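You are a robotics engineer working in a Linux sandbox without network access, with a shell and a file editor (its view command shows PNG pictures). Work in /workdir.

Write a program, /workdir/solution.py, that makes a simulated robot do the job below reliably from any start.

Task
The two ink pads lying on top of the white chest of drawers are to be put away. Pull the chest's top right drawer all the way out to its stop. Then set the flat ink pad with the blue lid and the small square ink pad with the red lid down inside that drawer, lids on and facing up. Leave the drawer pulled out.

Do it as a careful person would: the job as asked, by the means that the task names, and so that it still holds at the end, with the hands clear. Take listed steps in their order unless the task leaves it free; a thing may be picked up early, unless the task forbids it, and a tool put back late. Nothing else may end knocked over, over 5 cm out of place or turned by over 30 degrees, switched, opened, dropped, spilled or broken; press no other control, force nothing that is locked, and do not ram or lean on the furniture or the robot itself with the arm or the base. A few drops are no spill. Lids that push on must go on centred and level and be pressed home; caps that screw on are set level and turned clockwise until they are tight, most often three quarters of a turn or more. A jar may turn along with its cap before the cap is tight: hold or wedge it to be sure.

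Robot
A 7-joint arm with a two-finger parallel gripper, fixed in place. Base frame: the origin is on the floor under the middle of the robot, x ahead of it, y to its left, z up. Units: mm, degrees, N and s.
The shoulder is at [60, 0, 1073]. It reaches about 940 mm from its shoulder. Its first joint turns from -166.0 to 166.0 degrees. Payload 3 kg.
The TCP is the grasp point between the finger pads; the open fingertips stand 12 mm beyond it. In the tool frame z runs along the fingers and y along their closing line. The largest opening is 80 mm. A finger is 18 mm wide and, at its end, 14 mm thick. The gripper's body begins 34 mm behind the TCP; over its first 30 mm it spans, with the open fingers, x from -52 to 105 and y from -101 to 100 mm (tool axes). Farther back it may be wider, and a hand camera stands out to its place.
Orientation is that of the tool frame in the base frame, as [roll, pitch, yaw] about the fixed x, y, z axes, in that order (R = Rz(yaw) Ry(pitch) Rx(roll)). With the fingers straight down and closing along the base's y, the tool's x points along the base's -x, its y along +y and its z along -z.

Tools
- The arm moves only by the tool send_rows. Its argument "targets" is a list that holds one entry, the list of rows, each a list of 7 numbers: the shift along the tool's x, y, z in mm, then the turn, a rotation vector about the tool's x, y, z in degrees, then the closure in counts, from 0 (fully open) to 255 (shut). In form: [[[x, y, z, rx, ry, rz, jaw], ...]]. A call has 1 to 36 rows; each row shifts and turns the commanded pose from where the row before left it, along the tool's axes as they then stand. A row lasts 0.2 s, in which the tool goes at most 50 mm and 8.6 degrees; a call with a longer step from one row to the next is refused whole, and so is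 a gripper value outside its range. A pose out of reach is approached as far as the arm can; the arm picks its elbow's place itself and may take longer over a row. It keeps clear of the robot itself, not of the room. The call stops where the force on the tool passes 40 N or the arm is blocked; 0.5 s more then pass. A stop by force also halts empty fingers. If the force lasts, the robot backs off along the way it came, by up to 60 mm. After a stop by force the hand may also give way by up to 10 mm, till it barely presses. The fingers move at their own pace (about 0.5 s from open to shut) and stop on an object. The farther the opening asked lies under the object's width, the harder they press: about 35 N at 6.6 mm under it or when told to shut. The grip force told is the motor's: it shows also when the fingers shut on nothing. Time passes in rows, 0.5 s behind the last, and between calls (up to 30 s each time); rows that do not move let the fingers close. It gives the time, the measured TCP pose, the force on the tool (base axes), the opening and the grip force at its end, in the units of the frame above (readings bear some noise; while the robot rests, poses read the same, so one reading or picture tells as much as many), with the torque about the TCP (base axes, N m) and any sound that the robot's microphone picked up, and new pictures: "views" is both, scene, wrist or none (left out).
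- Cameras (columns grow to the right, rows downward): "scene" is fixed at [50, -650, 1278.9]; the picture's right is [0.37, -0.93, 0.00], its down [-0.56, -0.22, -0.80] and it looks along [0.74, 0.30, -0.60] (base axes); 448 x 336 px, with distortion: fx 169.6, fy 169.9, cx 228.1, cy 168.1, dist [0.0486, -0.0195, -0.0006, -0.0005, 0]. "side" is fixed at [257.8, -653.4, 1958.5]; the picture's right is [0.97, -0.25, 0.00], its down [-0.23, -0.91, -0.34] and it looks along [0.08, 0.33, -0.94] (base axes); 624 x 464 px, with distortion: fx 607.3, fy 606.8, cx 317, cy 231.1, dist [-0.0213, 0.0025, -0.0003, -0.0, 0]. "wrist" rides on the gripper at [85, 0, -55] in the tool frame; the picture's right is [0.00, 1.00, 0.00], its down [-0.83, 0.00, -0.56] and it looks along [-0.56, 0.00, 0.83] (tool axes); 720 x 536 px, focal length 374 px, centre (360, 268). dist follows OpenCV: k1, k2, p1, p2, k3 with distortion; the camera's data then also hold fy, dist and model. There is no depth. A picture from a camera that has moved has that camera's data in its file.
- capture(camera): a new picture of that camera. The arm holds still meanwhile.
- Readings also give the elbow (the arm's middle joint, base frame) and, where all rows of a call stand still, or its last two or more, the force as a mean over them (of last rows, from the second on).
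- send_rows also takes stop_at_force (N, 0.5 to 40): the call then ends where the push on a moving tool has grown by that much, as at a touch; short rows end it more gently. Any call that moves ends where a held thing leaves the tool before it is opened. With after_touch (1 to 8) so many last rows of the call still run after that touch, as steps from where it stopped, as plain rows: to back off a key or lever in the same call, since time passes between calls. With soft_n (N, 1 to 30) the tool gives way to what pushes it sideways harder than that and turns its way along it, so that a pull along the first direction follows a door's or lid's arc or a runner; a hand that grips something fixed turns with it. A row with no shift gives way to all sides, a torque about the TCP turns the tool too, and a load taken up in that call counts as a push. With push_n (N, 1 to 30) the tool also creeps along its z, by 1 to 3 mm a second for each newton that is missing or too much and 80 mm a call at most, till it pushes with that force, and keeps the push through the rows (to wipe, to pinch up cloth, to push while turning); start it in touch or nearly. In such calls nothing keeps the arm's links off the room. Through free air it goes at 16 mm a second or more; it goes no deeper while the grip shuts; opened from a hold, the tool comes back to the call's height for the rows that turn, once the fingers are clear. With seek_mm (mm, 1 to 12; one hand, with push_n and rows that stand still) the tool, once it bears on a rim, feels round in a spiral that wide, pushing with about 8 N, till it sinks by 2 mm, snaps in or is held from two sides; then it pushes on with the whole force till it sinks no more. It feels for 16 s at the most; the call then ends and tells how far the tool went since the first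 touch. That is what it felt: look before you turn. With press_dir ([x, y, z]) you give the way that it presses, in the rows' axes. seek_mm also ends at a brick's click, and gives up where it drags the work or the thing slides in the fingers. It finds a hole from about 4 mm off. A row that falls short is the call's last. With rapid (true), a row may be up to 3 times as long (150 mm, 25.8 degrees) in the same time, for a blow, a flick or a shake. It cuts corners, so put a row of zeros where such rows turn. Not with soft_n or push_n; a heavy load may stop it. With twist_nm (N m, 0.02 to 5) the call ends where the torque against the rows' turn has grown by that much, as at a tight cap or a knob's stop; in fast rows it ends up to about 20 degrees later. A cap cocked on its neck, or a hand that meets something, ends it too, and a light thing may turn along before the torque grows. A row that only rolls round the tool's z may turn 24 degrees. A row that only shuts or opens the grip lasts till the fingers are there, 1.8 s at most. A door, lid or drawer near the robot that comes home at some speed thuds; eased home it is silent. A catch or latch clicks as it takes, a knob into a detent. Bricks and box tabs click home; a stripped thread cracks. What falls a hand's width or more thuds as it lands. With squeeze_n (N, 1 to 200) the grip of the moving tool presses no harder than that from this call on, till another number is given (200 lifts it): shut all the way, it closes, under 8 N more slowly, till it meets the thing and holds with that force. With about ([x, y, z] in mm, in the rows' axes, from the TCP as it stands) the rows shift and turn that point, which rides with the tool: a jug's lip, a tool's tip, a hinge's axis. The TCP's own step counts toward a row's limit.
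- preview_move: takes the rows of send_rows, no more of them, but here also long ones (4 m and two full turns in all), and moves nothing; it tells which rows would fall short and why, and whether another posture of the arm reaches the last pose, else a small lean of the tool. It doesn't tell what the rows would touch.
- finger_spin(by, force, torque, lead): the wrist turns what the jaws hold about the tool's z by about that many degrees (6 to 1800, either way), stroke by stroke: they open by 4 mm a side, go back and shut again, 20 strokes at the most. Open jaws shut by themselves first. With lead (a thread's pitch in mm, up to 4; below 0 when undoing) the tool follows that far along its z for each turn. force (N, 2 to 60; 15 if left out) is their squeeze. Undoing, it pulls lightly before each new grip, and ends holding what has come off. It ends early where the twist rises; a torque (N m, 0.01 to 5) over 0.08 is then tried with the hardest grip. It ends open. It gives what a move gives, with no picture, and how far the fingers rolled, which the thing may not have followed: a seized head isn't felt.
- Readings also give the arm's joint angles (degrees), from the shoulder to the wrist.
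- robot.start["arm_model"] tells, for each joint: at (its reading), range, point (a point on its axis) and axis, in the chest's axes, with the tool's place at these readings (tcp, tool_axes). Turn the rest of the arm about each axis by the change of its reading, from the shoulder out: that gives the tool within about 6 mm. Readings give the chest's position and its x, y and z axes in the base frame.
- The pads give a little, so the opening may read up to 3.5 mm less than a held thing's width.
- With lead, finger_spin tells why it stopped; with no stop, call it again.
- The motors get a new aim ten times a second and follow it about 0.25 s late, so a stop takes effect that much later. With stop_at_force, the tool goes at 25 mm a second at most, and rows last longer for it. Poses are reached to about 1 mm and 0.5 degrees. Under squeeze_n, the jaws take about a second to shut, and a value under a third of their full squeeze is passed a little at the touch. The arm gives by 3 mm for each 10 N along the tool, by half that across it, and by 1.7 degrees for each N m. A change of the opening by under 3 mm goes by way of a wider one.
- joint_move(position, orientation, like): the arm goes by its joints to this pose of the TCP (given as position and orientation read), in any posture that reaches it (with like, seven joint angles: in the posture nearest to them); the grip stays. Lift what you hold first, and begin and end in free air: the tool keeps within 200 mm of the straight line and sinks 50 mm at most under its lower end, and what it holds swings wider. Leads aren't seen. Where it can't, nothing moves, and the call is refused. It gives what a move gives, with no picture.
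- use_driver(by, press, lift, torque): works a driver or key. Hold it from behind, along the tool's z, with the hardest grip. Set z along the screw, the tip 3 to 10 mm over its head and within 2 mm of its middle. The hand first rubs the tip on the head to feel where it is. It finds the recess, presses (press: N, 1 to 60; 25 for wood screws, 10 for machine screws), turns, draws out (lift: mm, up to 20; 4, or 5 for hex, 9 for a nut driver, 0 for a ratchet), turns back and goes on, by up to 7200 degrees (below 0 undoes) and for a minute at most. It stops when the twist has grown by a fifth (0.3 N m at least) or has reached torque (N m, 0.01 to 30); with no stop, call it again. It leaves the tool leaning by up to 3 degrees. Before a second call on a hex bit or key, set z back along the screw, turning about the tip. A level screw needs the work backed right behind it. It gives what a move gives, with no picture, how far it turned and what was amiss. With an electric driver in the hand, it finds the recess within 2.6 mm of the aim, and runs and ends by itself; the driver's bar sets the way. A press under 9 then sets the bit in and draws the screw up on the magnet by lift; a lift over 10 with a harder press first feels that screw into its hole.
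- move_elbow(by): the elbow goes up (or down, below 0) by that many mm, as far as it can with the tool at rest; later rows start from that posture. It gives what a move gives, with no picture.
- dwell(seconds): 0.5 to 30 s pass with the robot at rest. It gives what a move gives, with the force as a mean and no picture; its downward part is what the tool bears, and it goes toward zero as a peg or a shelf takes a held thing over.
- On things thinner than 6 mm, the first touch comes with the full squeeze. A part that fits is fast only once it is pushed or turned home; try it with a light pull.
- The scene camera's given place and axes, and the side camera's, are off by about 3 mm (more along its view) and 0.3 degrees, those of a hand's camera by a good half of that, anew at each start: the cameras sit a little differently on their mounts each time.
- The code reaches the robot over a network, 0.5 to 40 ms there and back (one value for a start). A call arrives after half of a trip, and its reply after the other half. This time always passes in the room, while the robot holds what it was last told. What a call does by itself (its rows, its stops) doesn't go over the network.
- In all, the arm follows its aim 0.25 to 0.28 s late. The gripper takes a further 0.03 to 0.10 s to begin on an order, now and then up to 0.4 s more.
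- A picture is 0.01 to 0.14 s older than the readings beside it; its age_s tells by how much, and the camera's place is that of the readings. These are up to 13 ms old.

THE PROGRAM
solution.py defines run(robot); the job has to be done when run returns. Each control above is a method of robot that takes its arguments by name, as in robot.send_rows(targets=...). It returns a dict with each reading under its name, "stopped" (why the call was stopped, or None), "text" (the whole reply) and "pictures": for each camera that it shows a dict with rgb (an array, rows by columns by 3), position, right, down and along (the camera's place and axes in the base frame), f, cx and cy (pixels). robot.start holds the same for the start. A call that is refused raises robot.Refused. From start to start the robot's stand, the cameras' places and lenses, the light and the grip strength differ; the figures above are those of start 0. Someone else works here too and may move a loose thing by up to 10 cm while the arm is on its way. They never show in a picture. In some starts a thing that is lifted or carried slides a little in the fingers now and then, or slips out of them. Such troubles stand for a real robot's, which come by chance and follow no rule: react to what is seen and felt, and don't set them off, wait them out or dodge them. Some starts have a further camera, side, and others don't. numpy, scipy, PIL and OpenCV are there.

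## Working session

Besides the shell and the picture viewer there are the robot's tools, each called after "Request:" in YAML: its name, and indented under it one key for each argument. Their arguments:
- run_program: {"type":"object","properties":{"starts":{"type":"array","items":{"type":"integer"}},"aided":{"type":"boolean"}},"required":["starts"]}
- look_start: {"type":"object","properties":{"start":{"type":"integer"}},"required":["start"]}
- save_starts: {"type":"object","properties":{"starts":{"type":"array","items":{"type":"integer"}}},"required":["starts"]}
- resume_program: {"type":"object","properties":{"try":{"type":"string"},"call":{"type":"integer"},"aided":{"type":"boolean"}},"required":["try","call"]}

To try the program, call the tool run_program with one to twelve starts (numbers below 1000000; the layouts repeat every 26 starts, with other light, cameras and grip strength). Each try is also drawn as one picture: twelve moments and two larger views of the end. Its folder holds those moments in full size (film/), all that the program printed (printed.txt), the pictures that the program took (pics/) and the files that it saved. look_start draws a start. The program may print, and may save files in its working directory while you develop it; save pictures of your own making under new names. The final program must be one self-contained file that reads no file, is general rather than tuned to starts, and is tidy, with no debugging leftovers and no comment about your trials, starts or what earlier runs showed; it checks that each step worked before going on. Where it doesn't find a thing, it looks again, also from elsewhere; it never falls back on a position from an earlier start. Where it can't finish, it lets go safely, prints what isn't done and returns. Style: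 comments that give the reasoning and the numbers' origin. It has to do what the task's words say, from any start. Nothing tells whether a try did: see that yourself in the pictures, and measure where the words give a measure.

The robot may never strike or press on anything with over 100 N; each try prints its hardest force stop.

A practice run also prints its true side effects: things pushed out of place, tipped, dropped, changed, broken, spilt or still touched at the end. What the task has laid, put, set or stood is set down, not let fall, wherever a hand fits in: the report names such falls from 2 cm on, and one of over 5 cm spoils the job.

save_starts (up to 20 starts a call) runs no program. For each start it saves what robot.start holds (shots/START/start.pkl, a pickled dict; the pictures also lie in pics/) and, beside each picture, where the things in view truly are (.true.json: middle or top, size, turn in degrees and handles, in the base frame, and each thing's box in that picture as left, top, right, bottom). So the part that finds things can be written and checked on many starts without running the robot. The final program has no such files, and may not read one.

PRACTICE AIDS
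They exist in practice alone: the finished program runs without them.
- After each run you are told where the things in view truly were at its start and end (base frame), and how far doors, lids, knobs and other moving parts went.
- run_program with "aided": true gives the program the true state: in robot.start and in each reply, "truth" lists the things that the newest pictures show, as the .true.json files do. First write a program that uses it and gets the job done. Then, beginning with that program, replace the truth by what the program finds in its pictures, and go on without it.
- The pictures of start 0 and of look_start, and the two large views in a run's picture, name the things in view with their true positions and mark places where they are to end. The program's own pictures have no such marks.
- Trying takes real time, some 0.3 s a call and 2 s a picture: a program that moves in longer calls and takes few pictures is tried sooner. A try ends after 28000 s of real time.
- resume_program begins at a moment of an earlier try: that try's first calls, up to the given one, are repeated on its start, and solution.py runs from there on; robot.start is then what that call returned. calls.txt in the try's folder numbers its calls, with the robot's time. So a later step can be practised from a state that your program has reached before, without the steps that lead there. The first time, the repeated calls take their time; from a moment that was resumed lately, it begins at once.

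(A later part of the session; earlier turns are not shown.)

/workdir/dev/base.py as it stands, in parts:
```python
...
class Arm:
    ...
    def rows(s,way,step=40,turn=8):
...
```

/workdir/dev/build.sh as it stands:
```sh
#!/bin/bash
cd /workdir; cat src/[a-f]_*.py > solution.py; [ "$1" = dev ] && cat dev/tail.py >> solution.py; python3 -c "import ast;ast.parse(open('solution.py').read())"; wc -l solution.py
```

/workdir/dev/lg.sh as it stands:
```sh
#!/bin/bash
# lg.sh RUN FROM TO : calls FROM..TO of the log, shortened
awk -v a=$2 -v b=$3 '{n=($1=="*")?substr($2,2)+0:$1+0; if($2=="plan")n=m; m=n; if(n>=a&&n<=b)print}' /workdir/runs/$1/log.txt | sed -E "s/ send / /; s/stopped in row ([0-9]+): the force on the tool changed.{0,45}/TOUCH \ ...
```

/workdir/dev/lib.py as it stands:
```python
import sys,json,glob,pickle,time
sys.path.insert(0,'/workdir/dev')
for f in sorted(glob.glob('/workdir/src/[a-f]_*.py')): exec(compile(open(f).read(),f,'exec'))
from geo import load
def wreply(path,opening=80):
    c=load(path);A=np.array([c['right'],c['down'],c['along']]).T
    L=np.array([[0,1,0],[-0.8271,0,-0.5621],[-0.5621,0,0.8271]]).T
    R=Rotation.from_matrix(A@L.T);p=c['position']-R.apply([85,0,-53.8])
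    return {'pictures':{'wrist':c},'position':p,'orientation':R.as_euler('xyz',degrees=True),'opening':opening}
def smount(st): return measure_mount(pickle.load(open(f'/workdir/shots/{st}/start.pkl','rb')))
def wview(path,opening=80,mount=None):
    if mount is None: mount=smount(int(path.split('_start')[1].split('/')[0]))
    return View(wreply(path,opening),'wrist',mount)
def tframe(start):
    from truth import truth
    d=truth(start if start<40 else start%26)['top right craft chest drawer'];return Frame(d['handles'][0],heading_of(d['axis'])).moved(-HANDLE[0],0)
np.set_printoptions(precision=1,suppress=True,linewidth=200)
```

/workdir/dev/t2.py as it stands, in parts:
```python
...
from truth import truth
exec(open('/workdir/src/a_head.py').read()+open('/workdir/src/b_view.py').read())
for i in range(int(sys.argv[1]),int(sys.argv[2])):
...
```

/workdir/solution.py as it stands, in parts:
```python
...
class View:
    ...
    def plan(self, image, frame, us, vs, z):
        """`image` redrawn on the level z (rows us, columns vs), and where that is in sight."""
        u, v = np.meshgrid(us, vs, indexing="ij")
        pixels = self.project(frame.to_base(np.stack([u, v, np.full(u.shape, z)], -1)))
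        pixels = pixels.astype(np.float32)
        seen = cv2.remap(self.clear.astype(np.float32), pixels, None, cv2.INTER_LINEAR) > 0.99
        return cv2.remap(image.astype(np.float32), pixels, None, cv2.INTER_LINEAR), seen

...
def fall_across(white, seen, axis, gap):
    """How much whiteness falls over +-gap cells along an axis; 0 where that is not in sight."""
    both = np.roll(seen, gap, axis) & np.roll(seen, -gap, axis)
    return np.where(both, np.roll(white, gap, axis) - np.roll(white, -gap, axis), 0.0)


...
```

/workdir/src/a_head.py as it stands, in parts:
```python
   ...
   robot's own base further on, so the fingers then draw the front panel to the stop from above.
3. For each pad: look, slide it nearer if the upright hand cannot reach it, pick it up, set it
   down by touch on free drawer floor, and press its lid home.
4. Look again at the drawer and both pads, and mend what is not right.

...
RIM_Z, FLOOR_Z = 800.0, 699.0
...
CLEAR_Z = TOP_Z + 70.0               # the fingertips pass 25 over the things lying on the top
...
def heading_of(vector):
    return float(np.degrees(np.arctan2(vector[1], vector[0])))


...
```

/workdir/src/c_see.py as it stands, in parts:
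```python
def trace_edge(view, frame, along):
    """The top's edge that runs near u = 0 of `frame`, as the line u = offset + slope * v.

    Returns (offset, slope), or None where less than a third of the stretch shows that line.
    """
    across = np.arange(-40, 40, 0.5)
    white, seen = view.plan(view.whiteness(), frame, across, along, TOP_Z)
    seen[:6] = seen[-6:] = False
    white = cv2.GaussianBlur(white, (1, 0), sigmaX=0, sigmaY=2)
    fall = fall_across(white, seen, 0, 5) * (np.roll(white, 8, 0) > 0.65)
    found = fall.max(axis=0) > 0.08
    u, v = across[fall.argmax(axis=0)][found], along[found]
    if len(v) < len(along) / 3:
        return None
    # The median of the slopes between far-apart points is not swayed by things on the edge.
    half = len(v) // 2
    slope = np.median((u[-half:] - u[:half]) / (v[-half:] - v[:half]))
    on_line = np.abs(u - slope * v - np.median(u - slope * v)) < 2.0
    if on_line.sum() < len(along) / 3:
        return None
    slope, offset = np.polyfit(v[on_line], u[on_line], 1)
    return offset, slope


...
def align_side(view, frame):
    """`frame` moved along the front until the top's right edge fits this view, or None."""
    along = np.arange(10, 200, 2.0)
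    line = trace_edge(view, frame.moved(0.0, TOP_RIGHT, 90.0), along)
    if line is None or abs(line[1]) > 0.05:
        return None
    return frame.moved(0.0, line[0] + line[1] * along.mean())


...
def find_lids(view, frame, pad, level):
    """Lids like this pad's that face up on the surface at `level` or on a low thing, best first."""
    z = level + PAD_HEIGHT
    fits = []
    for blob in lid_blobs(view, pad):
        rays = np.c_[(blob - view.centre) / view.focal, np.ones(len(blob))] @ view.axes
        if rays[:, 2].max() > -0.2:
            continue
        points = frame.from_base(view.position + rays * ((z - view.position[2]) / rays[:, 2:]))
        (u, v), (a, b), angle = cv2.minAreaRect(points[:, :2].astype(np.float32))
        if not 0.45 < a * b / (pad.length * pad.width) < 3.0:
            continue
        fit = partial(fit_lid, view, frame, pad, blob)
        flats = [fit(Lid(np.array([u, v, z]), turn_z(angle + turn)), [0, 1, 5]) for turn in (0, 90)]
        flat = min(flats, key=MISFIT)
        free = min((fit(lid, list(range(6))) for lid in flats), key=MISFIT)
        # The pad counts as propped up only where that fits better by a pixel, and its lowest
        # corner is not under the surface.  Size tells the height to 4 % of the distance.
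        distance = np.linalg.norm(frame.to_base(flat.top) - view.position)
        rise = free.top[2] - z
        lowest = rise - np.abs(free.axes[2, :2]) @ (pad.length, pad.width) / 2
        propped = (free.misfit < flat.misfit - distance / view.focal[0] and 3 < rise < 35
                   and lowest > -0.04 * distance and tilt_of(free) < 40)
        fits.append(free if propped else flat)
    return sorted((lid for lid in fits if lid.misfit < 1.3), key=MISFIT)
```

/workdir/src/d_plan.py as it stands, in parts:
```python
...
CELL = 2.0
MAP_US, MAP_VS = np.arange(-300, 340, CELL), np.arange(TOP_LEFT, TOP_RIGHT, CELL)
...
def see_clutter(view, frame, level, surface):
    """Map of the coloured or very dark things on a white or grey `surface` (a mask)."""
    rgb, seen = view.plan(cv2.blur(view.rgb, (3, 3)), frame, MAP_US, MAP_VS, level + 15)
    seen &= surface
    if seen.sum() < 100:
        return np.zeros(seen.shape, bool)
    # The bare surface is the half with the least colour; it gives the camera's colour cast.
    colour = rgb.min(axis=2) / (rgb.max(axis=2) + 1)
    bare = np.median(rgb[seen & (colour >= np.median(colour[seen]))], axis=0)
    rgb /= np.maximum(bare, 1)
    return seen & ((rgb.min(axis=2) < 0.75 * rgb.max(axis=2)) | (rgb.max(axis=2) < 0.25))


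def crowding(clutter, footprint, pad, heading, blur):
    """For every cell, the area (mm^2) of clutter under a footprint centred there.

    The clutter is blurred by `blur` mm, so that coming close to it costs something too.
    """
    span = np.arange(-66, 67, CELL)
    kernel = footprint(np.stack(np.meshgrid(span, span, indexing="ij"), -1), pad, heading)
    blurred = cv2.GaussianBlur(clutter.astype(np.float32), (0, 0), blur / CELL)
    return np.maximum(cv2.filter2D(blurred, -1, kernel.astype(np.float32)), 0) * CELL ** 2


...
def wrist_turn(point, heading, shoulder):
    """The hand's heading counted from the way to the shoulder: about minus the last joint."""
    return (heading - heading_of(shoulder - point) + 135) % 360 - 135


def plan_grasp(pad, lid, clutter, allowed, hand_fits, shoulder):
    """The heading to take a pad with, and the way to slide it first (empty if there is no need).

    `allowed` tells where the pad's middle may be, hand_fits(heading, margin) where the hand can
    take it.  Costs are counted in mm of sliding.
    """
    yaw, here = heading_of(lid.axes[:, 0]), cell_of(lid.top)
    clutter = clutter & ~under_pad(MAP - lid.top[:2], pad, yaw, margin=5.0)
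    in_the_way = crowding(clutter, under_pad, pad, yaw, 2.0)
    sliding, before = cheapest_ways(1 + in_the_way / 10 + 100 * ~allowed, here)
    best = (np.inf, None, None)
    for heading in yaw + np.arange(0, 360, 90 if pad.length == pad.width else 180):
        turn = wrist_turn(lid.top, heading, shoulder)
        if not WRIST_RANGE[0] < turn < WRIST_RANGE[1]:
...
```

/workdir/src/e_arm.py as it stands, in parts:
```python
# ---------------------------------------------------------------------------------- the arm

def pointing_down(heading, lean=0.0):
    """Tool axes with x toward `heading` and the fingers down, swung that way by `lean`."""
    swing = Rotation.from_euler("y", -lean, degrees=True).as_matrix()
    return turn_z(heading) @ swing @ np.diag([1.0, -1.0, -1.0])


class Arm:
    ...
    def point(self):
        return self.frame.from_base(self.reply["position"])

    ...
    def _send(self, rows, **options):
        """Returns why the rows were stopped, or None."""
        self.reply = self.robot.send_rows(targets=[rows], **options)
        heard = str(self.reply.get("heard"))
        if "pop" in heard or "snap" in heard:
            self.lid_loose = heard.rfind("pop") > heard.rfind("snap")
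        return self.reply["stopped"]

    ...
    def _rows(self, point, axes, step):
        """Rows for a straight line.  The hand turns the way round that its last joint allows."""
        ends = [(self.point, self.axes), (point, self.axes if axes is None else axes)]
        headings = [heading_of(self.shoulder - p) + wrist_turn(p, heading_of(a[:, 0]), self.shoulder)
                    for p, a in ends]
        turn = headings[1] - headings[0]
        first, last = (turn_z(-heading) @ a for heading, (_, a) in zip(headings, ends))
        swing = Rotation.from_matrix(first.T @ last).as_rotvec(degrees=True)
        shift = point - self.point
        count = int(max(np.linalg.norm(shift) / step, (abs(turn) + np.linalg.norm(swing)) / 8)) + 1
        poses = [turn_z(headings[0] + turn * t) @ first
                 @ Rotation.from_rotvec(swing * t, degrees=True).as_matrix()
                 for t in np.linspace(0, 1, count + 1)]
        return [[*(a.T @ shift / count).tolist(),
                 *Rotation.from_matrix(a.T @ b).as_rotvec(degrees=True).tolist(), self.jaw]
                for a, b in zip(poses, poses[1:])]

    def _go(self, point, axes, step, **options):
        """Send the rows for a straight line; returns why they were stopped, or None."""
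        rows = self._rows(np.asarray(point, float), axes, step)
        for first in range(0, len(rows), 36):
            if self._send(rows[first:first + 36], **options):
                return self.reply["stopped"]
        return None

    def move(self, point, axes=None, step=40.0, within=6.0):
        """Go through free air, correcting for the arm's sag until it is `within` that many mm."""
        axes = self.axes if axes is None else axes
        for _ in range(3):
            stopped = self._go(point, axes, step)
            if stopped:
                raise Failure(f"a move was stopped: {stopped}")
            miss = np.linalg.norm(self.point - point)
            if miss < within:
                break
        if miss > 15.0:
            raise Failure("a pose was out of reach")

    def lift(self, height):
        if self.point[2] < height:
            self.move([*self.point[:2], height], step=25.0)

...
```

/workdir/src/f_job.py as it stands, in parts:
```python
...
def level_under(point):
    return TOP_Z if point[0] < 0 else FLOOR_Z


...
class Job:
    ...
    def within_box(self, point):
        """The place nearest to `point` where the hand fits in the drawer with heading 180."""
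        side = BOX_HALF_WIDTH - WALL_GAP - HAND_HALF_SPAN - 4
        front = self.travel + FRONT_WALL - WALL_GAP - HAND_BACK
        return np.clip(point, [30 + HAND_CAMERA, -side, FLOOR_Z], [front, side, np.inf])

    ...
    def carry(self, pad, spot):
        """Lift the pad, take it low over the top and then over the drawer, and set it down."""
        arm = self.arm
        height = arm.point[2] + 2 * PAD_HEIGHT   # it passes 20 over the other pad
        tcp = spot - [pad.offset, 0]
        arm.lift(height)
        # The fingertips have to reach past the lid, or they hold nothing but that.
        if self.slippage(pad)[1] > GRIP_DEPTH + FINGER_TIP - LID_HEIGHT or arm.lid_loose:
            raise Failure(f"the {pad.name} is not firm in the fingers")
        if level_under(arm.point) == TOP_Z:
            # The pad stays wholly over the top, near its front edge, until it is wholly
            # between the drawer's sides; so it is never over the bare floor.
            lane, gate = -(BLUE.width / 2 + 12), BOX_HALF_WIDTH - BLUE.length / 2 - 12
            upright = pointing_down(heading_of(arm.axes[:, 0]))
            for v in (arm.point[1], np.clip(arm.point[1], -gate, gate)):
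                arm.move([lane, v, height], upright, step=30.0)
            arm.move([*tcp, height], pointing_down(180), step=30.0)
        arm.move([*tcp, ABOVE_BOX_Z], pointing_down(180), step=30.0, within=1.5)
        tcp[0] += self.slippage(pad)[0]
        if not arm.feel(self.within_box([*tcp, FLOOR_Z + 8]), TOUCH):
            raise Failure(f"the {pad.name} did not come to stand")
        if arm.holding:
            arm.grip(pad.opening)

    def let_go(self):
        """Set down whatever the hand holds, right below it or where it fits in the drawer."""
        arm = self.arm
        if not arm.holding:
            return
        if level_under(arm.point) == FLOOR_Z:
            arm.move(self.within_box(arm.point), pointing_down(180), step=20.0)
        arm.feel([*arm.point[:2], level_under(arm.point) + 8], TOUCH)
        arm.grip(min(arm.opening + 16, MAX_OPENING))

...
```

```bash
cd /workdir; python3 - <<'EOF'
p='src/f_job.py'; s=open(p).read()
s=s.replace('''                arm.move([lane, v, height], upright, step=30.0)
            arm.move([*tcp, height], pointing_down(180), step=30.0)
''','''                arm.move([lane, v, height], upright, step=30.0)
        else:
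            arm.lift(CLEAR_Z)                # the hand has no room to turn in the box
        arm.move([*tcp, arm.point[2]], pointing_down(180), step=30.0)
''')
s=s.replace('''        if level_under(arm.point) == FLOOR_Z:
            arm.move(self.within_box(arm.point)''','''        if level_under(arm.point) == FLOOR_Z and arm.point[2] > RIM_Z:
            arm.move(self.within_box(arm.point)''')
open(p,'w').write(s)

p='src/e_arm.py'; s=open(p).read()
s=s.replace('''        headings = [heading_of(self.shoulder - p) + wrist_turn(p, heading_of(a[:, 0]), self.shoulder)
                    for p, a in ends]
''','''        shoulder = self.shoulder
        headings = [heading_of(shoulder - p) + wrist_turn(p, heading_of(a[:, 0]), shoulder)
                    for p, a in ends]
''')
s=s.replace('''        count = int(max(''','''        # A row may turn by 8.6 degrees.
        count = int(max(''')
s=s.replace('''        for first in range(0, len(rows), 36):
            if self._send(rows[first:first + 36], **options):
''','''        for first in range(0, len(rows), ROWS_PER_CALL):
            if self._send(rows[first:first + ROWS_PER_CALL], **options):
''')
s=s.replace('''# ---------------------------------------------------------------------------------- the arm

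''','''# ---------------------------------------------------------------------------------- the arm

ROWS_PER_CALL = 36


''')
s=s.replace('''        if miss > 15.0:
''','''        if miss > 15.0:          # far more than sag explains
''')
open(p,'w').write(s)

p='src/a_head.py'; s=open(p).read()
s=s.replace('''3. For each pad: look, slide it nearer if the upright hand cannot reach it, pick it up, set it
   down by touch on free drawer floor, and press its lid home.
''','''3. For each pad: look, slide it if it is out of reach or the fingers have no room beside it,
   pick it up, set it down by touch on free drawer floor, and press its lid home.  A pad that
   has been moved or has slipped from the fingers is looked for and fetched again.
''')
open(p,'w').write(s)

p='src/d_plan.py'; s=open(p).read()
s=s.replace('''    rgb, seen = view.plan(cv2.blur(view.rgb, (3, 3)), frame, MAP_US, MAP_VS, level + 15)
''','''    # The things about are 1 to 3 cm high, so the map is drawn at the height of their tops.
    rgb, seen = view.plan(cv2.blur(view.rgb, (3, 3)), frame, MAP_US, MAP_VS, level + 15)
''')
s=s.replace('''    span = np.arange(-66, 67, CELL)
''','''    span = np.arange(-66, 67, CELL)          # holds the larger pad and the fingers at any heading
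''')
s=s.replace('''    take it.  Costs are counted in mm of sliding.
''','''    take it.  Costs are counted in mm of sliding.  Clutter weighs so much that a detour of some
    centimetres is better than an overlap of one millimetre.
''')
s=s.replace('''    return (heading - heading_of(shoulder - point) + 135) % 360 - 135
''','''    # The count wraps round in the part of the circle that the joint does not reach.
    return (heading - heading_of(shoulder - point) + 135) % 360 - 135
''')
open(p,'w').write(s)

p='src/c_see.py'; s=open(p).read()
s=s.replace('''    across = np.arange(-40, 40, 0.5)
''','''    across = np.arange(-40, 40, 0.5)         # twice what the rough search is off by
''')
s=s.replace('''    fall = fall_across(white, seen, 0, 5) * (np.roll(white, 8, 0) > 0.65)
''','''    # The lit top is over 0.65 white, and the shaded faces under its edge are 0.1 to 0.4 darker.
    fall = fall_across(white, seen, 0, 5) * (np.roll(white, 8, 0) > 0.65)
''')
s=s.replace('''    if line is None or abs(line[1]) > 0.05:
''','''    if line is None or abs(line[1]) > 0.05:  # not square to the front, so some other edge
''')
s=s.replace('''        if not 0.45 < a * b / (pad.length * pad.width) < 3.0:
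''','''        # A lid may be half hidden, or show its sides as well, which add much to the small one.
        if not 0.45 < a * b / (pad.length * pad.width) < 3.0:
''')
s=s.replace('''    return sorted((lid for lid in fits''','''    # The right lid fits to within 1 mm, other things of its colour to several.
    return sorted((lid for lid in fits''')
open(p,'w').write(s)
EOF
awk 'length>100{print FILENAME": "FNR}' src/*.py; dev/build.sh; python3 -m pyflakes solution.py 2>&1 | head; for c in $(grep -oE '\b[A-Z][A-Z_]{2,}\b' solution.py | sort | uniq -c | awk '$1==1{print $2}'); do echo -n "$c "; done; echo
dev/build.sh dev; cat >> solution.py <<'EOF'
_run2 = run
def run(robot):
    robot.start["pictures"].pop("side", None)
    _run2(robot)
EOF
```

```text
1125 solution.py
python3.13: No module named pyflakes
CHAIN_APPROX_NONE MORPH_OPEN RETR_EXTERNAL TM_CCORR 
1179 solution.py
```

Request:
run_program:
  starts: [26,27,28,29,30,31,32,34,44,49]
  aided: true

```text
start 26: the program ran to its end; ended at 216 s after 123 calls; force stops 0; side effects: none; picture: runs/020_start26/film.png
truly, at the start (base frame, mm): top right craft chest drawer middle [490.0, -680.0, 735.0], slid to 0.0 (shut 0.0, open 343.0); blue ink pad middle [681.0, -341.0, 867.0], turned -135.0 degrees; red ink cube middle [488.0, -530.0, 867.0], turned -135.0 degrees; kitchen scale tare button middle [352.0, -690.0, 879.0], slid to -0.0 (shut 0.0, open 2.0); gift box lid middle [46.0, -767.0, 816.0], turned -129.0 degrees; gift box middle [46.0, -767.0, 800.0], turned -129.0 degrees; red ink cube lid middle [488.0, -530.0, 874.0], turned -135.0 degrees; kitchen scale middle [453.0, -707.0, 869.0], turned -132.0 degrees
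truly, at the end (base frame, mm): top right craft chest drawer middle [248.0, -437.0, 735.0], slid to 343.0 (shut 0.0, open 343.0); blue ink pad middle [261.0, -350.0, 707.0], turned -45.0 degrees; top right craft chest drawer inside top [288.0, -477.0, 699.0], turned -135.0 degrees; red ink cube middle [209.0, -431.0, 707.0], turned -135.0 degrees; red ink cube lid middle [209.0, -431.0, 713.0], turned -135.0 degrees; blue ink pad lid middle [261.0, -350.0, 713.0], turned -45.0 degrees; orange ink pad lid middle [235.0, -509.0, 713.0], turned -138.0 degrees; pink ink pad lid middle [321.0, -423.0, 713.0], turned -132.0 degrees; kitchen scale tare button middle [352.0, -690.0, 879.0], slid to -0.0 (shut 0.0, open 2.0); orange ink pad middle [235.0, -509.0, 707.0], turned -138.0 degrees; pink ink pad middle [321.0, -423.0, 707.0], turned -132.0 degrees; purple ink pad lid middle [306.0, -580.0, 713.0], turned -132.0 degrees; brown ink pad lid middle [392.0, -493.0, 713.0], turned -135.0 degrees; purple ink pad middle [306.0, -580.0, 707.0], turned -132.0 degrees; brown ink pad middle [392.0, -493.0, 707.0], turned -135.0 degrees; kitchen scale middle [453.0, -707.0, 869.0], turned -132.0 degrees
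truly, parts that move: top right craft chest drawer slides from 0 (shut) to 343 (open) mm: 0 at the start, 0 to 343 on the way, 343 at the end; kitchen scale tare button slides from 0 (shut) to 2 (open) mm: -0 at the start, -0 to -0 on the way, -0 at the end; second right craft chest drawer slides from 0 (shut) to 343 (open) mm: 0 at the start, 0 to 0 on the way, 0 at the end; stamp press lid turns from 0 (shut) to 178 (open) degrees: -0 at the start, -0 to -0 on the way, -0 at the end; top left craft chest drawer slides from 0 (shut) to 343 (open) mm: 0 at the start, 0 to 0 on the way, 0 at the end; third right craft chest drawer slides from 0 (shut) to 343 (open) mm: 0 at the start, 0 to 0 on the way, 0 at the end; second left craft chest drawer slides from 0 (shut) to 343 (open) mm: 0 at the start, 0 to 0 on the way, 0 at the end
Both ink pads lie in the drawer, and the drawer is out at its stop.

start 27: the program ran to its end; ended at 235 s after 131 calls; force stops 0; side effects: none; picture: runs/020_start27/film.png
truly, at the start (base frame, mm): top right craft chest drawer middle [715.0, 596.0, 735.0], slid to 0.0 (shut 0.0, open 343.0); blue ink pad middle [376.0, 787.0, 867.0], turned -45.0 degrees; red ink cube middle [566.0, 594.0, 867.0], turned -45.0 degrees
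truly, at the end (base frame, mm): top right craft chest drawer middle [472.0, 354.0, 735.0], slid to 343.0 (shut 0.0, open 343.0); blue ink pad middle [385.0, 367.0, 707.0], turned 45.0 degrees; top right craft chest drawer inside top [513.0, 394.0, 699.0], turned -45.0 degrees; red ink cube middle [463.0, 308.0, 707.0], turned -45.0 degrees; red ink cube lid middle [463.0, 308.0, 713.0], turned -45.0 degrees; blue ink pad lid middle [385.0, 367.0, 713.0], turned 45.0 degrees; orange ink pad lid middle [544.0, 341.0, 713.0], turned -48.0 degrees; pink ink pad lid middle [458.0, 427.0, 713.0], turned -42.0 degrees; kitchen scale tare button middle [726.0, 458.0, 879.0], slid to -0.0 (shut 0.0, open 2.0); orange ink pad middle [544.0, 341.0, 707.0], turned -48.0 degrees; pink ink pad middle [458.0, 427.0, 707.0], turned -42.0 degrees; purple ink pad lid middle [615.0, 412.0, 713.0], turned -42.0 degrees; brown ink pad lid middle [529.0, 498.0, 713.0], turned -45.0 degrees; purple ink pad middle [615.0, 412.0, 707.0], turned -42.0 degrees; brown ink pad middle [529.0, 498.0, 707.0], turned -45.0 degrees; kitchen scale middle [742.0, 559.0, 869.0], turned -42.0 degrees
truly, parts that move: top right craft chest drawer slides from 0 (shut) to 343 (open) mm: 0 at the start, 0 to 343 on the way, 343 at the end; kitchen scale tare button slides from 0 (shut) to 2 (open) mm: -0 at the start, -0 to -0 on the way, -0 at the end; second right craft chest drawer slides from 0 (shut) to 343 (open) mm: 0 at the start, 0 to 0 on the way, 0 at the end; stamp press lid turns from 0 (shut) to 178 (open) degrees: -0 at the start, -0 to -0 on the way, -0 at the end; top left craft chest drawer slides from 0 (shut) to 343 (open) mm: 0 at the start, 0 to 0 on the way, 0 at the end; third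 right craft chest drawer slides from 0 (shut) to 343 (open) mm: 0 at the start, 0 to 0 on the way, 0 at the end; second left craft chest drawer slides from 0 (shut) to 343 (open) mm: 0 at the start, 0 to 0 on the way, 0 at the end
Both ink pads lie in the drawer, and the drawer is out at its stop.

start 28: the program ran to its end; ended at 210 s after 112 calls; force stops 0; side effects: none; picture: runs/020_start28/film.png
truly, at the start (base frame, mm): top right craft chest drawer middle [827.0, -84.0, 735.0], slid to 0.0 (shut 0.0, open 343.0); blue ink pad middle [722.0, 290.0, 867.0], turned -90.0 degrees; red ink cube middle [720.0, 20.0, 867.0], turned -90.0 degrees; red ink cube lid middle [720.0, 20.0, 874.0], turned -90.0 degrees; blue ink pad lid middle [722.0, 290.0, 874.0], turned -90.0 degrees; bundle of envelopes middle [810.0, 130.0, 867.0], turned -86.0 degrees; kitchen scale tare button middle [737.0, -189.0, 879.0], slid to -0.0 (shut 0.0, open 2.0)
truly, at the end (base frame, mm): top right craft chest drawer middle [484.0, -84.0, 735.0], slid to 343.0 (shut 0.0, open 343.0); blue ink pad middle [431.0, -11.0, 707.0], turned 1.0 degrees; top right craft chest drawer inside top [541.0, -84.0, 699.0], turned -90.0 degrees; red ink cube middle [450.0, -107.0, 707.0], turned -90.0 degrees; red ink cube lid middle [450.0, -107.0, 713.0], turned -90.0 degrees; blue ink pad lid middle [431.0, -11.0, 713.0], turned 1.0 degrees; pink ink pad lid middle [526.0, -22.0, 713.0], turned -87.0 degrees; orange ink pad lid middle [526.0, -144.0, 713.0], turned -93.0 degrees; kitchen scale tare button middle [737.0, -189.0, 879.0], slid to -0.0 (shut 0.0, open 2.0); pink ink pad middle [526.0, -22.0, 707.0], turned -87.0 degrees; orange ink pad middle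 [526.0, -144.0, 707.0], turned -93.0 degrees; brown ink pad lid middle [626.0, -22.0, 713.0], turned -90.0 degrees; purple ink pad lid middle [626.0, -144.0, 713.0], turned -87.0 degrees; brown ink pad middle [626.0, -22.0, 707.0], turned -90.0 degrees; purple ink pad middle [626.0, -144.0, 707.0], turned -87.0 degrees; kitchen scale middle [820.0, -130.0, 869.0], turned -87.0 degrees
truly, parts that move: top right craft chest drawer slides from 0 (shut) to 343 (open) mm: 0 at the start, 0 to 343 on the way, 343 at the end; kitchen scale tare button slides from 0 (shut) to 2 (open) mm: -0 at the start, -0 to -0 on the way, -0 at the end; second right craft chest drawer slides from 0 (shut) to 343 (open) mm: 0 at the start, 0 to 0 on the way, 0 at the end; stamp press lid turns from 0 (shut) to 178 (open) degrees: -0 at the start, -0 to -0 on the way, -0 at the end; top left craft chest drawer slides from 0 (shut) to 343 (open) mm: 0 at the start, 0 to 0 on the way, 0 at the end; third right craft chest drawer slides from 0 (shut) to 343 (open) mm: 0 at the start, 0 to 0 on the way, 0 at the end; second left craft chest drawer slides from 0 (shut) to 343 (open) mm: 0 at the start, 0 to 0 on the way, 0 at the end
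Both ink pads lie in the drawer, and the drawer is out at its stop.

start 29: the program ran to its end; ended at 226 s after 127 calls; force stops 0; side effects: none; picture: runs/020_start29/film.png
truly, at the start (base frame, mm): top right craft chest drawer middle [680.0, 561.0, 735.0], slid to 0.0 (shut 0.0, open 343.0); blue ink pad middle [341.0, 752.0, 867.0], turned -45.0 degrees; red ink cube middle [530.0, 559.0, 867.0], turned -45.0 degrees; gift box lid middle [767.0, 117.0, 816.0], turned -39.0 degrees; gift box middle [767.0, 117.0, 800.0], turned -39.0 degrees
truly, at the end (base frame, mm): top right craft chest drawer middle [437.0, 318.0, 735.0], slid to 343.0 (shut 0.0, open 343.0); blue ink pad middle [350.0, 331.0, 707.0], turned 45.0 degrees; top right craft chest drawer inside top [477.0, 359.0, 699.0], turned -45.0 degrees; red ink cube middle [433.0, 280.0, 707.0], turned -45.0 degrees; red ink cube lid middle [433.0, 280.0, 713.0], turned -45.0 degrees; blue ink pad lid middle [350.0, 331.0, 713.0], turned 45.0 degrees; orange ink pad lid middle [509.0, 305.0, 713.0], turned -48.0 degrees; pink ink pad lid middle [423.0, 392.0, 713.0], turned -42.0 degrees; kitchen scale tare button middle [690.0, 423.0, 879.0], slid to -0.0 (shut 0.0, open 2.0); orange ink pad middle [509.0, 305.0, 707.0], turned -48.0 degrees; pink ink pad middle [423.0, 392.0, 707.0], turned -42.0 degrees; purple ink pad lid middle [580.0, 376.0, 713.0], turned -42.0 degrees; brown ink pad lid middle [494.0, 462.0, 713.0], turned -45.0 degrees; purple ink pad middle [580.0, 376.0, 707.0], turned -42.0 degrees; brown ink pad middle [494.0, 462.0, 707.0], turned -45.0 degrees; kitchen scale middle [707.0, 523.0, 869.0], turned -42.0 degrees
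truly, parts that move: top right craft chest drawer slides from 0 (shut) to 343 (open) mm: 0 at the start, 0 to 343 on the way, 343 at the end; kitchen scale tare button slides from 0 (shut) to 2 (open) mm: -0 at the start, -0 to -0 on the way, -0 at the end; second right craft chest drawer slides from 0 (shut) to 343 (open) mm: 0 at the start, 0 to 0 on the way, 0 at the end; stamp press lid turns from 0 (shut) to 178 (open) degrees: -0 at the start, -0 to -0 on the way, -0 at the end; top left craft chest drawer slides from 0 (shut) to 343 (open) mm: 0 at the start, 0 to 0 on the way, 0 at the end; third right craft chest drawer slides from 0 (shut) to 343 (open) mm: 0 at the start, 0 to 0 on the way, 0 at the end; second left craft chest drawer slides from 0 (shut) to 343 (open) mm: 0 at the start, 0 to 0 on the way, 0 at the end
Both ink pads lie in the drawer, and the drawer is out at its stop.

start 30: the program ran to its end; ended at 273 s after 155 calls; force stops 0; side effects: none; picture: runs/020_start30/film.png
truly, at the start (base frame, mm): top right craft chest drawer middle [490.0, -680.0, 735.0], slid to 0.0 (shut 0.0, open 343.0); blue ink pad middle [681.0, -341.0, 867.0], turned -135.0 degrees; red ink cube middle [488.0, -530.0, 867.0], turned -135.0 degrees; red ink cube lid middle [488.0, -530.0, 874.0], turned -135.0 degrees; blue ink pad lid middle [681.0, -341.0, 874.0], turned -135.0 degrees
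truly, at the end (base frame, mm): top right craft chest drawer middle [248.0, -437.0, 735.0], slid to 343.0 (shut 0.0, open 343.0); blue ink pad middle [260.0, -353.0, 707.0], turned -45.0 degrees; top right craft chest drawer inside top [288.0, -477.0, 699.0], turned -135.0 degrees; red ink cube middle [210.0, -432.0, 707.0], turned -135.0 degrees; red ink cube lid middle [210.0, -432.0, 713.0], turned -135.0 degrees; blue ink pad lid middle [260.0, -353.0, 713.0], turned -45.0 degrees; orange ink pad lid middle [235.0, -509.0, 713.0], turned -138.0 degrees; pink ink pad lid middle [321.0, -423.0, 713.0], turned -132.0 degrees; kitchen scale tare button middle [352.0, -690.0, 879.0], slid to -0.0 (shut 0.0, open 2.0); orange ink pad middle [235.0, -509.0, 707.0], turned -138.0 degrees; pink ink pad middle [321.0, -423.0, 707.0], turned -132.0 degrees; purple ink pad lid middle [306.0, -580.0, 713.0], turned -132.0 degrees; brown ink pad lid middle [392.0, -493.0, 713.0], turned -135.0 degrees; purple ink pad middle [306.0, -580.0, 707.0], turned -132.0 degrees; brown ink pad middle [392.0, -493.0, 707.0], turned -135.0 degrees; kitchen scale middle [453.0, -707.0, 869.0], turned -132.0 degrees
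truly, parts that move: top right craft chest drawer slides from 0 (shut) to 343 (open) mm: 0 at the start, 0 to 343 on the way, 343 at the end; kitchen scale tare button slides from 0 (shut) to 2 (open) mm: -0 at the start, -0 to -0 on the way, -0 at the end; second right craft chest drawer slides from 0 (shut) to 343 (open) mm: 0 at the start, 0 to 0 on the way, 0 at the end; stamp press lid turns from 0 (shut) to 178 (open) degrees: -0 at the start, -0 to -0 on the way, -0 at the end; top left craft chest drawer slides from 0 (shut) to 343 (open) mm: 0 at the start, 0 to 0 on the way, 0 at the end; third right craft chest drawer slides from 0 (shut) to 343 (open) mm: 0 at the start, 0 to 0 on the way, 0 at the end; second left craft chest drawer slides from 0 (shut) to 343 (open) mm: 0 at the start, 0 to 0 on the way, 0 at the end
Trying again: the lid of the blue ink pad came loose in the grip.
Trying again: the lid of the blue ink pad came loose in the grip.
Both ink pads lie in the drawer, and the drawer is out at its stop.

start 31: the program ran to its end; ended at 248 s after 142 calls; force stops 0; side effects: none; picture: runs/020_start31/film.png
truly, at the start (base frame, mm): top right craft chest drawer middle [715.0, 596.0, 735.0], slid to 0.0 (shut 0.0, open 343.0); blue ink pad middle [376.0, 787.0, 867.0], turned -45.0 degrees; red ink cube middle [566.0, 594.0, 867.0], turned -45.0 degrees
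truly, at the end (base frame, mm): top right craft chest drawer middle [472.0, 354.0, 735.0], slid to 343.0 (shut 0.0, open 343.0); blue ink pad middle [383.0, 362.0, 707.0], turned 45.0 degrees; top right craft chest drawer inside top [513.0, 394.0, 699.0], turned -45.0 degrees; red ink cube middle [468.0, 315.0, 707.0], turned -45.0 degrees; red ink cube lid middle [468.0, 315.0, 713.0], turned -45.0 degrees; blue ink pad lid middle [383.0, 362.0, 713.0], turned 45.0 degrees; pink ink pad lid middle [458.0, 427.0, 713.0], turned -42.0 degrees; orange ink pad lid middle [544.0, 341.0, 713.0], turned -48.0 degrees; kitchen scale tare button middle [726.0, 458.0, 879.0], slid to -0.0 (shut 0.0, open 2.0); pink ink pad middle [458.0, 427.0, 707.0], turned -42.0 degrees; orange ink pad middle [544.0, 341.0, 707.0], turned -48.0 degrees; brown ink pad lid middle [529.0, 498.0, 713.0], turned -45.0 degrees; purple ink pad lid middle [615.0, 411.0, 713.0], turned -42.0 degrees; brown ink pad middle [529.0, 498.0, 707.0], turned -45.0 degrees; purple ink pad middle [615.0, 411.0, 707.0], turned -42.0 degrees; kitchen scale middle [742.0, 559.0, 869.0], turned -42.0 degrees
truly, parts that move: top right craft chest drawer slides from 0 (shut) to 343 (open) mm: 0 at the start, 0 to 343 on the way, 343 at the end; kitchen scale tare button slides from 0 (shut) to 2 (open) mm: -0 at the start, -0 to -0 on the way, -0 at the end; second right craft chest drawer slides from 0 (shut) to 343 (open) mm: 0 at the start, 0 to 0 on the way, 0 at the end; stamp press lid turns from 0 (shut) to 178 (open) degrees: -0 at the start, -0 to -0 on the way, -0 at the end; top left craft chest drawer slides from 0 (shut) to 343 (open) mm: 0 at the start, 0 to 0 on the way, 0 at the end; third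 right craft chest drawer slides from 0 (shut) to 343 (open) mm: 0 at the start, 0 to 0 on the way, 0 at the end; second left craft chest drawer slides from 0 (shut) to 343 (open) mm: 0 at the start, 0 to 0 on the way, 0 at the end
Both ink pads lie in the drawer, and the drawer is out at its stop.

start 32: the program ran to its end; ended at 206 s after 114 calls; force stops 0; side effects: none; picture: runs/020_start32/film.png
truly, at the start (base frame, mm): top right craft chest drawer middle [827.0, -84.0, 735.0], slid to 0.0 (shut 0.0, open 343.0); blue ink pad middle [723.0, 290.0, 867.0], turned -90.0 degrees; red ink cube middle [720.0, 20.0, 867.0], turned -90.0 degrees
truly, at the end (base frame, mm): top right craft chest drawer middle [484.0, -84.0, 735.0], slid to 343.0 (shut 0.0, open 343.0); blue ink pad middle [432.0, -11.0, 707.0], turned 0.0 degrees; top right craft chest drawer inside top [541.0, -84.0, 699.0], turned -90.0 degrees; red ink cube middle [450.0, -107.0, 707.0], turned -90.0 degrees; red ink cube lid middle [450.0, -107.0, 713.0], turned -90.0 degrees; blue ink pad lid middle [432.0, -11.0, 713.0], turned 0.0 degrees; orange ink pad lid middle [526.0, -144.0, 713.0], turned -93.0 degrees; pink ink pad lid middle [526.0, -22.0, 713.0], turned -87.0 degrees; kitchen scale tare button middle [737.0, -190.0, 879.0], slid to -0.0 (shut 0.0, open 2.0); orange ink pad middle [526.0, -144.0, 707.0], turned -93.0 degrees; pink ink pad middle [526.0, -22.0, 707.0], turned -87.0 degrees; purple ink pad lid middle [626.0, -144.0, 713.0], turned -87.0 degrees; brown ink pad lid middle [626.0, -22.0, 713.0], turned -90.0 degrees; purple ink pad middle [626.0, -144.0, 707.0], turned -87.0 degrees; brown ink pad middle [626.0, -22.0, 707.0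], turned -90.0 degrees; kitchen scale middle [820.0, -130.0, 869.0], turned -87.0 degrees
truly, parts that move: top right craft chest drawer slides from 0 (shut) to 343 (open) mm: 0 at the start, 0 to 343 on the way, 343 at the end; kitchen scale tare button slides from 0 (shut) to 2 (open) mm: -0 at the start, -0 to -0 on the way, -0 at the end; second right craft chest drawer slides from 0 (shut) to 343 (open) mm: 0 at the start, 0 to 0 on the way, 0 at the end; stamp press lid turns from 0 (shut) to 178 (open) degrees: -0 at the start, -0 to -0 on the way, -0 at the end; top left craft chest drawer slides from 0 (shut) to 343 (open) mm: 0 at the start, 0 to 0 on the way, 0 at the end; third right craft chest drawer slides from 0 (shut) to 343 (open) mm: 0 at the start, 0 to 0 on the way, 0 at the end; second left craft chest drawer slides from 0 (shut) to 343 (open) mm: 0 at the start, 0 to 0 on the way, 0 at the end
Both ink pads lie in the drawer, and the drawer is out at its stop.

start 34: the program ran to its end; ended at 206 s after 113 calls; force stops 0; side effects: none; picture: runs/020_start34/film.png
truly, at the start (base frame, mm): top right craft chest drawer middle [490.0, -680.0, 735.0], slid to 0.0 (shut 0.0, open 343.0); blue ink pad middle [681.0, -341.0, 867.0], turned -135.0 degrees; red ink cube middle [488.0, -530.0, 867.0], turned -135.0 degrees; kitchen scale tare button middle [352.0, -690.0, 879.0], slid to -0.0 (shut 0.0, open 2.0); gift box lid middle [46.0, -767.0, 816.0], turned -129.0 degrees; gift box middle [46.0, -767.0, 800.0], turned -129.0 degrees; red ink cube lid middle [488.0, -530.0, 874.0], turned -135.0 degrees; kitchen scale middle [453.0, -707.0, 869.0], turned -132.0 degrees
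truly, at the end (base frame, mm): top right craft chest drawer middle [248.0, -437.0, 735.0], slid to 343.0 (shut 0.0, open 343.0); blue ink pad middle [261.0, -349.0, 707.0], turned -45.0 degrees; top right craft chest drawer inside top [288.0, -477.0, 699.0], turned -135.0 degrees; red ink cube lid middle [198.0, -422.0, 713.0], turned -135.0 degrees; blue ink pad lid middle [261.0, -349.0, 713.0], turned -45.0 degrees; orange ink pad lid middle [235.0, -509.0, 713.0], turned -138.0 degrees; pink ink pad lid middle [321.0, -423.0, 713.0], turned -132.0 degrees; kitchen scale tare button middle [352.0, -690.0, 879.0], slid to -0.0 (shut 0.0, open 2.0); orange ink pad middle [235.0, -509.0, 707.0], turned -138.0 degrees; pink ink pad middle [321.0, -423.0, 707.0], turned -132.0 degrees; purple ink pad lid middle [305.0, -580.0, 713.0], turned -132.0 degrees; brown ink pad lid middle [392.0, -494.0, 713.0], turned -135.0 degrees; purple ink pad middle [305.0, -580.0, 707.0], turned -132.0 degrees; brown ink pad middle [392.0, -494.0, 707.0], turned -135.0 degrees; kitchen scale middle [453.0, -707.0, 869.0], turned -132.0 degrees; bundle of envelopes middle [629.0, -516.0, 867.0], turned -131.0 degrees
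truly, parts that move: top right craft chest drawer slides from 0 (shut) to 343 (open) mm: 0 at the start, 0 to 343 on the way, 343 at the end; kitchen scale tare button slides from 0 (shut) to 2 (open) mm: -0 at the start, -0 to -0 on the way, -0 at the end; second right craft chest drawer slides from 0 (shut) to 343 (open) mm: 0 at the start, 0 to 0 on the way, 0 at the end; stamp press lid turns from 0 (shut) to 178 (open) degrees: -0 at the start, -0 to -0 on the way, -0 at the end; top left craft chest drawer slides from 0 (shut) to 343 (open) mm: 0 at the start, 0 to 0 on the way, 0 at the end; third right craft chest drawer slides from 0 (shut) to 343 (open) mm: 0 at the start, 0 to 0 on the way, 0 at the end; second left craft chest drawer slides from 0 (shut) to 343 (open) mm: 0 at the start, 0 to 0 on the way, 0 at the end
Both ink pads lie in the drawer, and the drawer is out at its stop.

start 44: the program ran to its end; ended at 208 s after 114 calls; force stops 0; side effects: none; picture: runs/020_start44/film.png
truly, at the start (base frame, mm): top right craft chest drawer middle [827.0, -84.0, 735.0], slid to 0.0 (shut 0.0, open 343.0); blue ink pad middle [722.0, 290.0, 867.0], turned -90.0 degrees; red ink cube middle [720.0, 20.0, 867.0], turned -90.0 degrees; red ink cube lid middle [720.0, 20.0, 874.0], turned -90.0 degrees; blue ink pad lid middle [722.0, 290.0, 874.0], turned -90.0 degrees
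truly, at the end (base frame, mm): top right craft chest drawer middle [484.0, -84.0, 735.0], slid to 343.0 (shut 0.0, open 343.0); blue ink pad middle [433.0, -11.0, 707.0], turned 0.0 degrees; top right craft chest drawer inside top [541.0, -84.0, 699.0], turned -90.0 degrees; red ink cube lid middle [446.0, -108.0, 713.0], turned -90.0 degrees; blue ink pad lid middle [433.0, -11.0, 713.0], turned 0.0 degrees; orange ink pad lid middle [526.0, -144.0, 713.0], turned -93.0 degrees; pink ink pad lid middle [526.0, -22.0, 713.0], turned -87.0 degrees; kitchen scale tare button middle [737.0, -189.0, 879.0], slid to -0.0 (shut 0.0, open 2.0); orange ink pad middle [526.0, -144.0, 707.0], turned -93.0 degrees; pink ink pad middle [526.0, -22.0, 707.0], turned -87.0 degrees; purple ink pad lid middle [626.0, -144.0, 713.0], turned -87.0 degrees; brown ink pad lid middle [626.0, -22.0, 713.0], turned -90.0 degrees; purple ink pad middle [626.0, -144.0, 707.0], turned -87.0 degrees; brown ink pad middle [626.0, -22.0, 707.0], turned -90.0 degrees; kitchen scale middle [820.0, -130.0, 869.0], turned -87.0 degrees; bundle of envelopes middle [810.0, 130.0, 867.0], turned -86.0 degrees
truly, parts that move: top right craft chest drawer slides from 0 (shut) to 343 (open) mm: 0 at the start, 0 to 343 on the way, 343 at the end; kitchen scale tare button slides from 0 (shut) to 2 (open) mm: -0 at the start, -0 to -0 on the way, -0 at the end; second right craft chest drawer slides from 0 (shut) to 343 (open) mm: 0 at the start, 0 to 0 on the way, 0 at the end; stamp press lid turns from 0 (shut) to 178 (open) degrees: -0 at the start, -0 to -0 on the way, -0 at the end; top left craft chest drawer slides from 0 (shut) to 343 (open) mm: 0 at the start, 0 to 0 on the way, 0 at the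 end; third right craft chest drawer slides from 0 (shut) to 343 (open) mm: 0 at the start, 0 to 0 on the way, 0 at the end; second left craft chest drawer slides from 0 (shut) to 343 (open) mm: 0 at the start, 0 to 0 on the way, 0 at the end
Both ink pads lie in the drawer, and the drawer is out at its stop.

start 49: the program ran to its end; ended at 226 s after 130 calls; force stops 0; side effects: none; picture: runs/020_start49/film.png
truly, at the start (base frame, mm): top right craft chest drawer middle [679.0, 561.0, 735.0], slid to 0.0 (shut 0.0, open 343.0); blue ink pad middle [341.0, 752.0, 867.0], turned -45.0 degrees; red ink cube middle [530.0, 559.0, 867.0], turned -45.0 degrees; red ink cube lid middle [530.0, 559.0, 874.0], turned -45.0 degrees; blue ink pad lid middle [341.0, 752.0, 874.0], turned -45.0 degrees
truly, at the end (base frame, mm): top right craft chest drawer middle [437.0, 319.0, 735.0], slid to 343.0 (shut 0.0, open 343.0); blue ink pad middle [351.0, 333.0, 707.0], turned 45.0 degrees; top right craft chest drawer inside top [477.0, 359.0, 699.0], turned -45.0 degrees; red ink cube middle [427.0, 278.0, 707.0], turned -45.0 degrees; red ink cube lid middle [427.0, 278.0, 713.0], turned -45.0 degrees; blue ink pad lid middle [351.0, 333.0, 713.0], turned 45.0 degrees; orange ink pad lid middle [509.0, 306.0, 713.0], turned -48.0 degrees; pink ink pad lid middle [423.0, 392.0, 713.0], turned -42.0 degrees; kitchen scale tare button middle [690.0, 423.0, 879.0], slid to -0.0 (shut 0.0, open 2.0); orange ink pad middle [509.0, 306.0, 707.0], turned -48.0 degrees; pink ink pad middle [423.0, 392.0, 707.0], turned -42.0 degrees; purple ink pad lid middle [580.0, 376.0, 713.0], turned -42.0 degrees; brown ink pad lid middle [493.0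, 463.0, 713.0], turned -45.0 degrees; purple ink pad middle [580.0, 376.0, 707.0], turned -42.0 degrees; brown ink pad middle [493.0, 463.0, 707.0], turned -45.0 degrees; kitchen scale middle [707.0, 524.0, 869.0], turned -42.0 degrees
truly, parts that move: top right craft chest drawer slides from 0 (shut) to 343 (open) mm: 0 at the start, 0 to 343 on the way, 343 at the end; kitchen scale tare button slides from 0 (shut) to 2 (open) mm: -0 at the start, -0 to -0 on the way, -0 at the end; second right craft chest drawer slides from 0 (shut) to 343 (open) mm: 0 at the start, 0 to 0 on the way, 0 at the end; stamp press lid turns from 0 (shut) to 178 (open) degrees: -0 at the start, -0 to -0 on the way, -0 at the end; top left craft chest drawer slides from 0 (shut) to 343 (open) mm: 0 at the start, 0 to 0 on the way, 0 at the end; third right craft chest drawer slides from 0 (shut) to 343 (open) mm: 0 at the start, 0 to 0 on the way, 0 at the end; second left craft chest drawer slides from 0 (shut) to 343 (open) mm: 0 at the start, 0 to 0 on the way, 0 at the end
Both ink pads lie in the drawer, and the drawer is out at its stop.
```

```bash
cd /workdir; python3 dev/rep.py 020 | grep -E '^(30|31|26)|^   ' | cut -c1-230; dev/lg.sh 020_start30 46 72 's/ q\[[^]]*\] e\[[^]]*\]//; s/ \[(red).*//' | grep -v '^\*' | cut -c1-150
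```

```text
26: frame [-2.3 -0.4] 0.07 sNone s144.8 felt 347.1 s344.2 s344.2 b[-1.4 0.8] b[-2.1 0.7] Pb[237. -22.]-54.0 s344.5 r[-2.7 1.5] r[0. 0.] Pr[217.  23.]0.0 s344.2 q4max 156 q7 -210 -5 q2 -18 54
30: frame [-2.2 -0.8] -0.23 sNone s142.0 felt 347.1 s344.5 s345.0 s344.5 s344.2 b[0.6 1.6] b[0.1 1.6] Pb[236. -16.]-60.0 s344.2 r[0. 0.] r[0. 0.] Pr[216.  23.]0.0 s344.8 q4max 156 q7 -208 4 q2 -30 52
     50 send 1  t98.2 p[ -55.4 -367.9  874.1] pop
     * @50 pick  the lid of the blue ink pad came loose in the grip
     52 send 1  t99.9 p[ -55.5 -367.9  874. ] snap
     68 send 1  t128.5 p[ -50.  -367.6  874.8] pop
     * @68 pick  the lid of the blue ink pad came loose in the grip
     70 send 1  t130.4 p[ -50.6 -367.8  874.8] snap
31: frame [-0.8 -0.6] -0.18 sNone s143.5 felt 345.5 s344.0 slide@48 slide@59 s344.2 b[0.1 0.3] b[-0.2 -0.1] Pb[240. -21.]-56.0 s344.2 r[0. 0.] r[0. 0.] Pr[214.  26.]0.0 s344.5 q4max 147 q7 -185 55 q2 -28 65
46 1 t92.2 p[ -54.4 -368.6 898.8] F[-1.4, -0.8, 0.0] op 80.1 [blue [ -55.3 -374.2 867. ]]
47 1 t93.1 p[ -54.9 -367.5 899.8] F[-0.3, 0.4, 0.0] op 80.1 [blue [ -55.3 -374.2 867. ]]
48 11 {'stop_at_force': 3.0} t96.0 p[ -55.3 -368.1 872.3] F[-0.2, 0.7, 0.0] op 80.1 TOUCH 11 blue [ -55.3 -374.2 867. ]]
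49 1 t96.7 p[ -55.3 -368.1 873.8] F[0.0, 0.1, -0.5] op 80.1 [blue [ -55.3 -374.2 867. ]]
50 1 t98.2 p[ -55.4 -367.9 874.1] F[-0.6, -0.8, 0.4] op 68.0 pop [blue [ -55.3 -374.2 867. ]]
51 3 {'stop_at_force': 3.0} t99.2 p[ -55.5 -367.9 874.1] F[0.0, 0.1, 0.1] op 68.0 TOUCH 2 [blue [ -55.3 -374.2 867. ]]
52 1 t99.9 p[ -55.5 -367.9 874. ] F[0.4, -0.4, 0.2] op 79.8 snap [blue [ -49.7 -374.1 867. ]]
53 3 t101.0 p[ -54.5 -367.5 930.6] F[-0.9, 0.1, -0.7] op 79.8 [blue [ -49.7 -374.1 867. ]]
54 1 t101.8 p[ -54.6 -367.3 930.5] F[-0.2, 1.3, 0.0] op 79.8 [blue [ -49.7 -374.1 867. ]]
55 18 t105.9 p[ -16.3 -365.5 1000.1] F[-0.8, 0.2, 0.1] op 79.8 [blue [ -49.7 -374.1 867. ]]
56 1 look t106.7 p[ -16.4 -365.7 1000. ] F[0.5, -0.9, 0.2] op 79.8 [blue [ -49.7 -374.1 867. ]]
57 28 t113.3 p[ 210.5 -0. 1040. ] F[0.7, 0.8, -0.3] op 79.8 [blue [ -49.7 -374.1 867. ]]
58 1 look t114.0 p[ 210. -0.1 1040. ] F[0.5, 1.3, -0.4] op 79.8 [blue [ -49.7 -374.1 867. ]]
59 13 t118.3 p[ -52.7 -365.9 925.4] F[0.2, -0.2, -0.5] op 79.8 [blue [ -49.7 -374.1 867. ]]
60 1 t119.8 p[ -48.3 -365.5 925.1] F[0.1, 0.0, 0.6] op 79.8 [blue [ -49.7 -374.1 867. ]]
61 1 look t120.6 p[ -48.2 -365.4 925. ] F[0.0, -0.7, -0.4] op 79.8 [blue [ -49.7 -374.1 867. ]]
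62 1 t121.6 p[ -48.2 -365.4 925. ] F[0.0, -0.3, 0.8] op 79.8 [blue [ -49.7 -374.1 867. ]]
63 2 t122.5 p[ -46.7 -368. 898.1] F[-0.2, -0.4, -0.5] op 79.8 [blue [ -49.7 -374.1 867. ]]
64 1 t123.2 p[ -50.3 -367.1 898.9] F[-0.6, -0.1, 0.6] op 79.8 [blue [ -49.7 -374.1 867. ]]
65 1 t124.0 p[ -48.8 -368.1 899. ] F[-0.2, 0.5, -0.5] op 79.8 [blue [ -49.7 -374.1 867. ]]
66 11 {'stop_at_force': 3.0} t126.8 p[ -50.2 -368.1 872.7] F[0.5, 0.4, 0.7] op 79.8 TOUCH 11 blue [ -49.7 -374.1 867. ]]
67 1 t127.6 p[ -50. -367.8 874.9] F[-0.2, 0.8, -0.7] op 79.8 [blue [ -49.7 -374.1 867. ]]
68 1 t128.5 p[ -50. -367.6 874.8] F[0.1, 0.6, -0.3] op 67.6 pop [blue [ -49.7 -374.1 867. ]]
69 3 {'stop_at_force': 3.0} t129.5 p[ -50.6 -367.8 874.8] F[-0.5, 0.4, -0.8] op 67.6 TOUCH 2 [blue [ -51.1 -374.1 867. ]]
70 1 t130.4 p[ -50.6 -367.8 874.8] F[-0.8, 0.2, 0.4] op 79.8 snap [blue [ -51.1 -374.1 867. ]]
71 3 t131.6 p[ -48.5 -369.6 927.2] F[0.6, 0.4, -0.4] op 79.8 [blue [ -51.1 -374.1 867. ]]
72 1 t132.3 p[ -48.1 -369. 927.9] F[-0.3, -0.3, -0.6] op 79.8 [blue [ -51.1 -374.1 867. ]]
```

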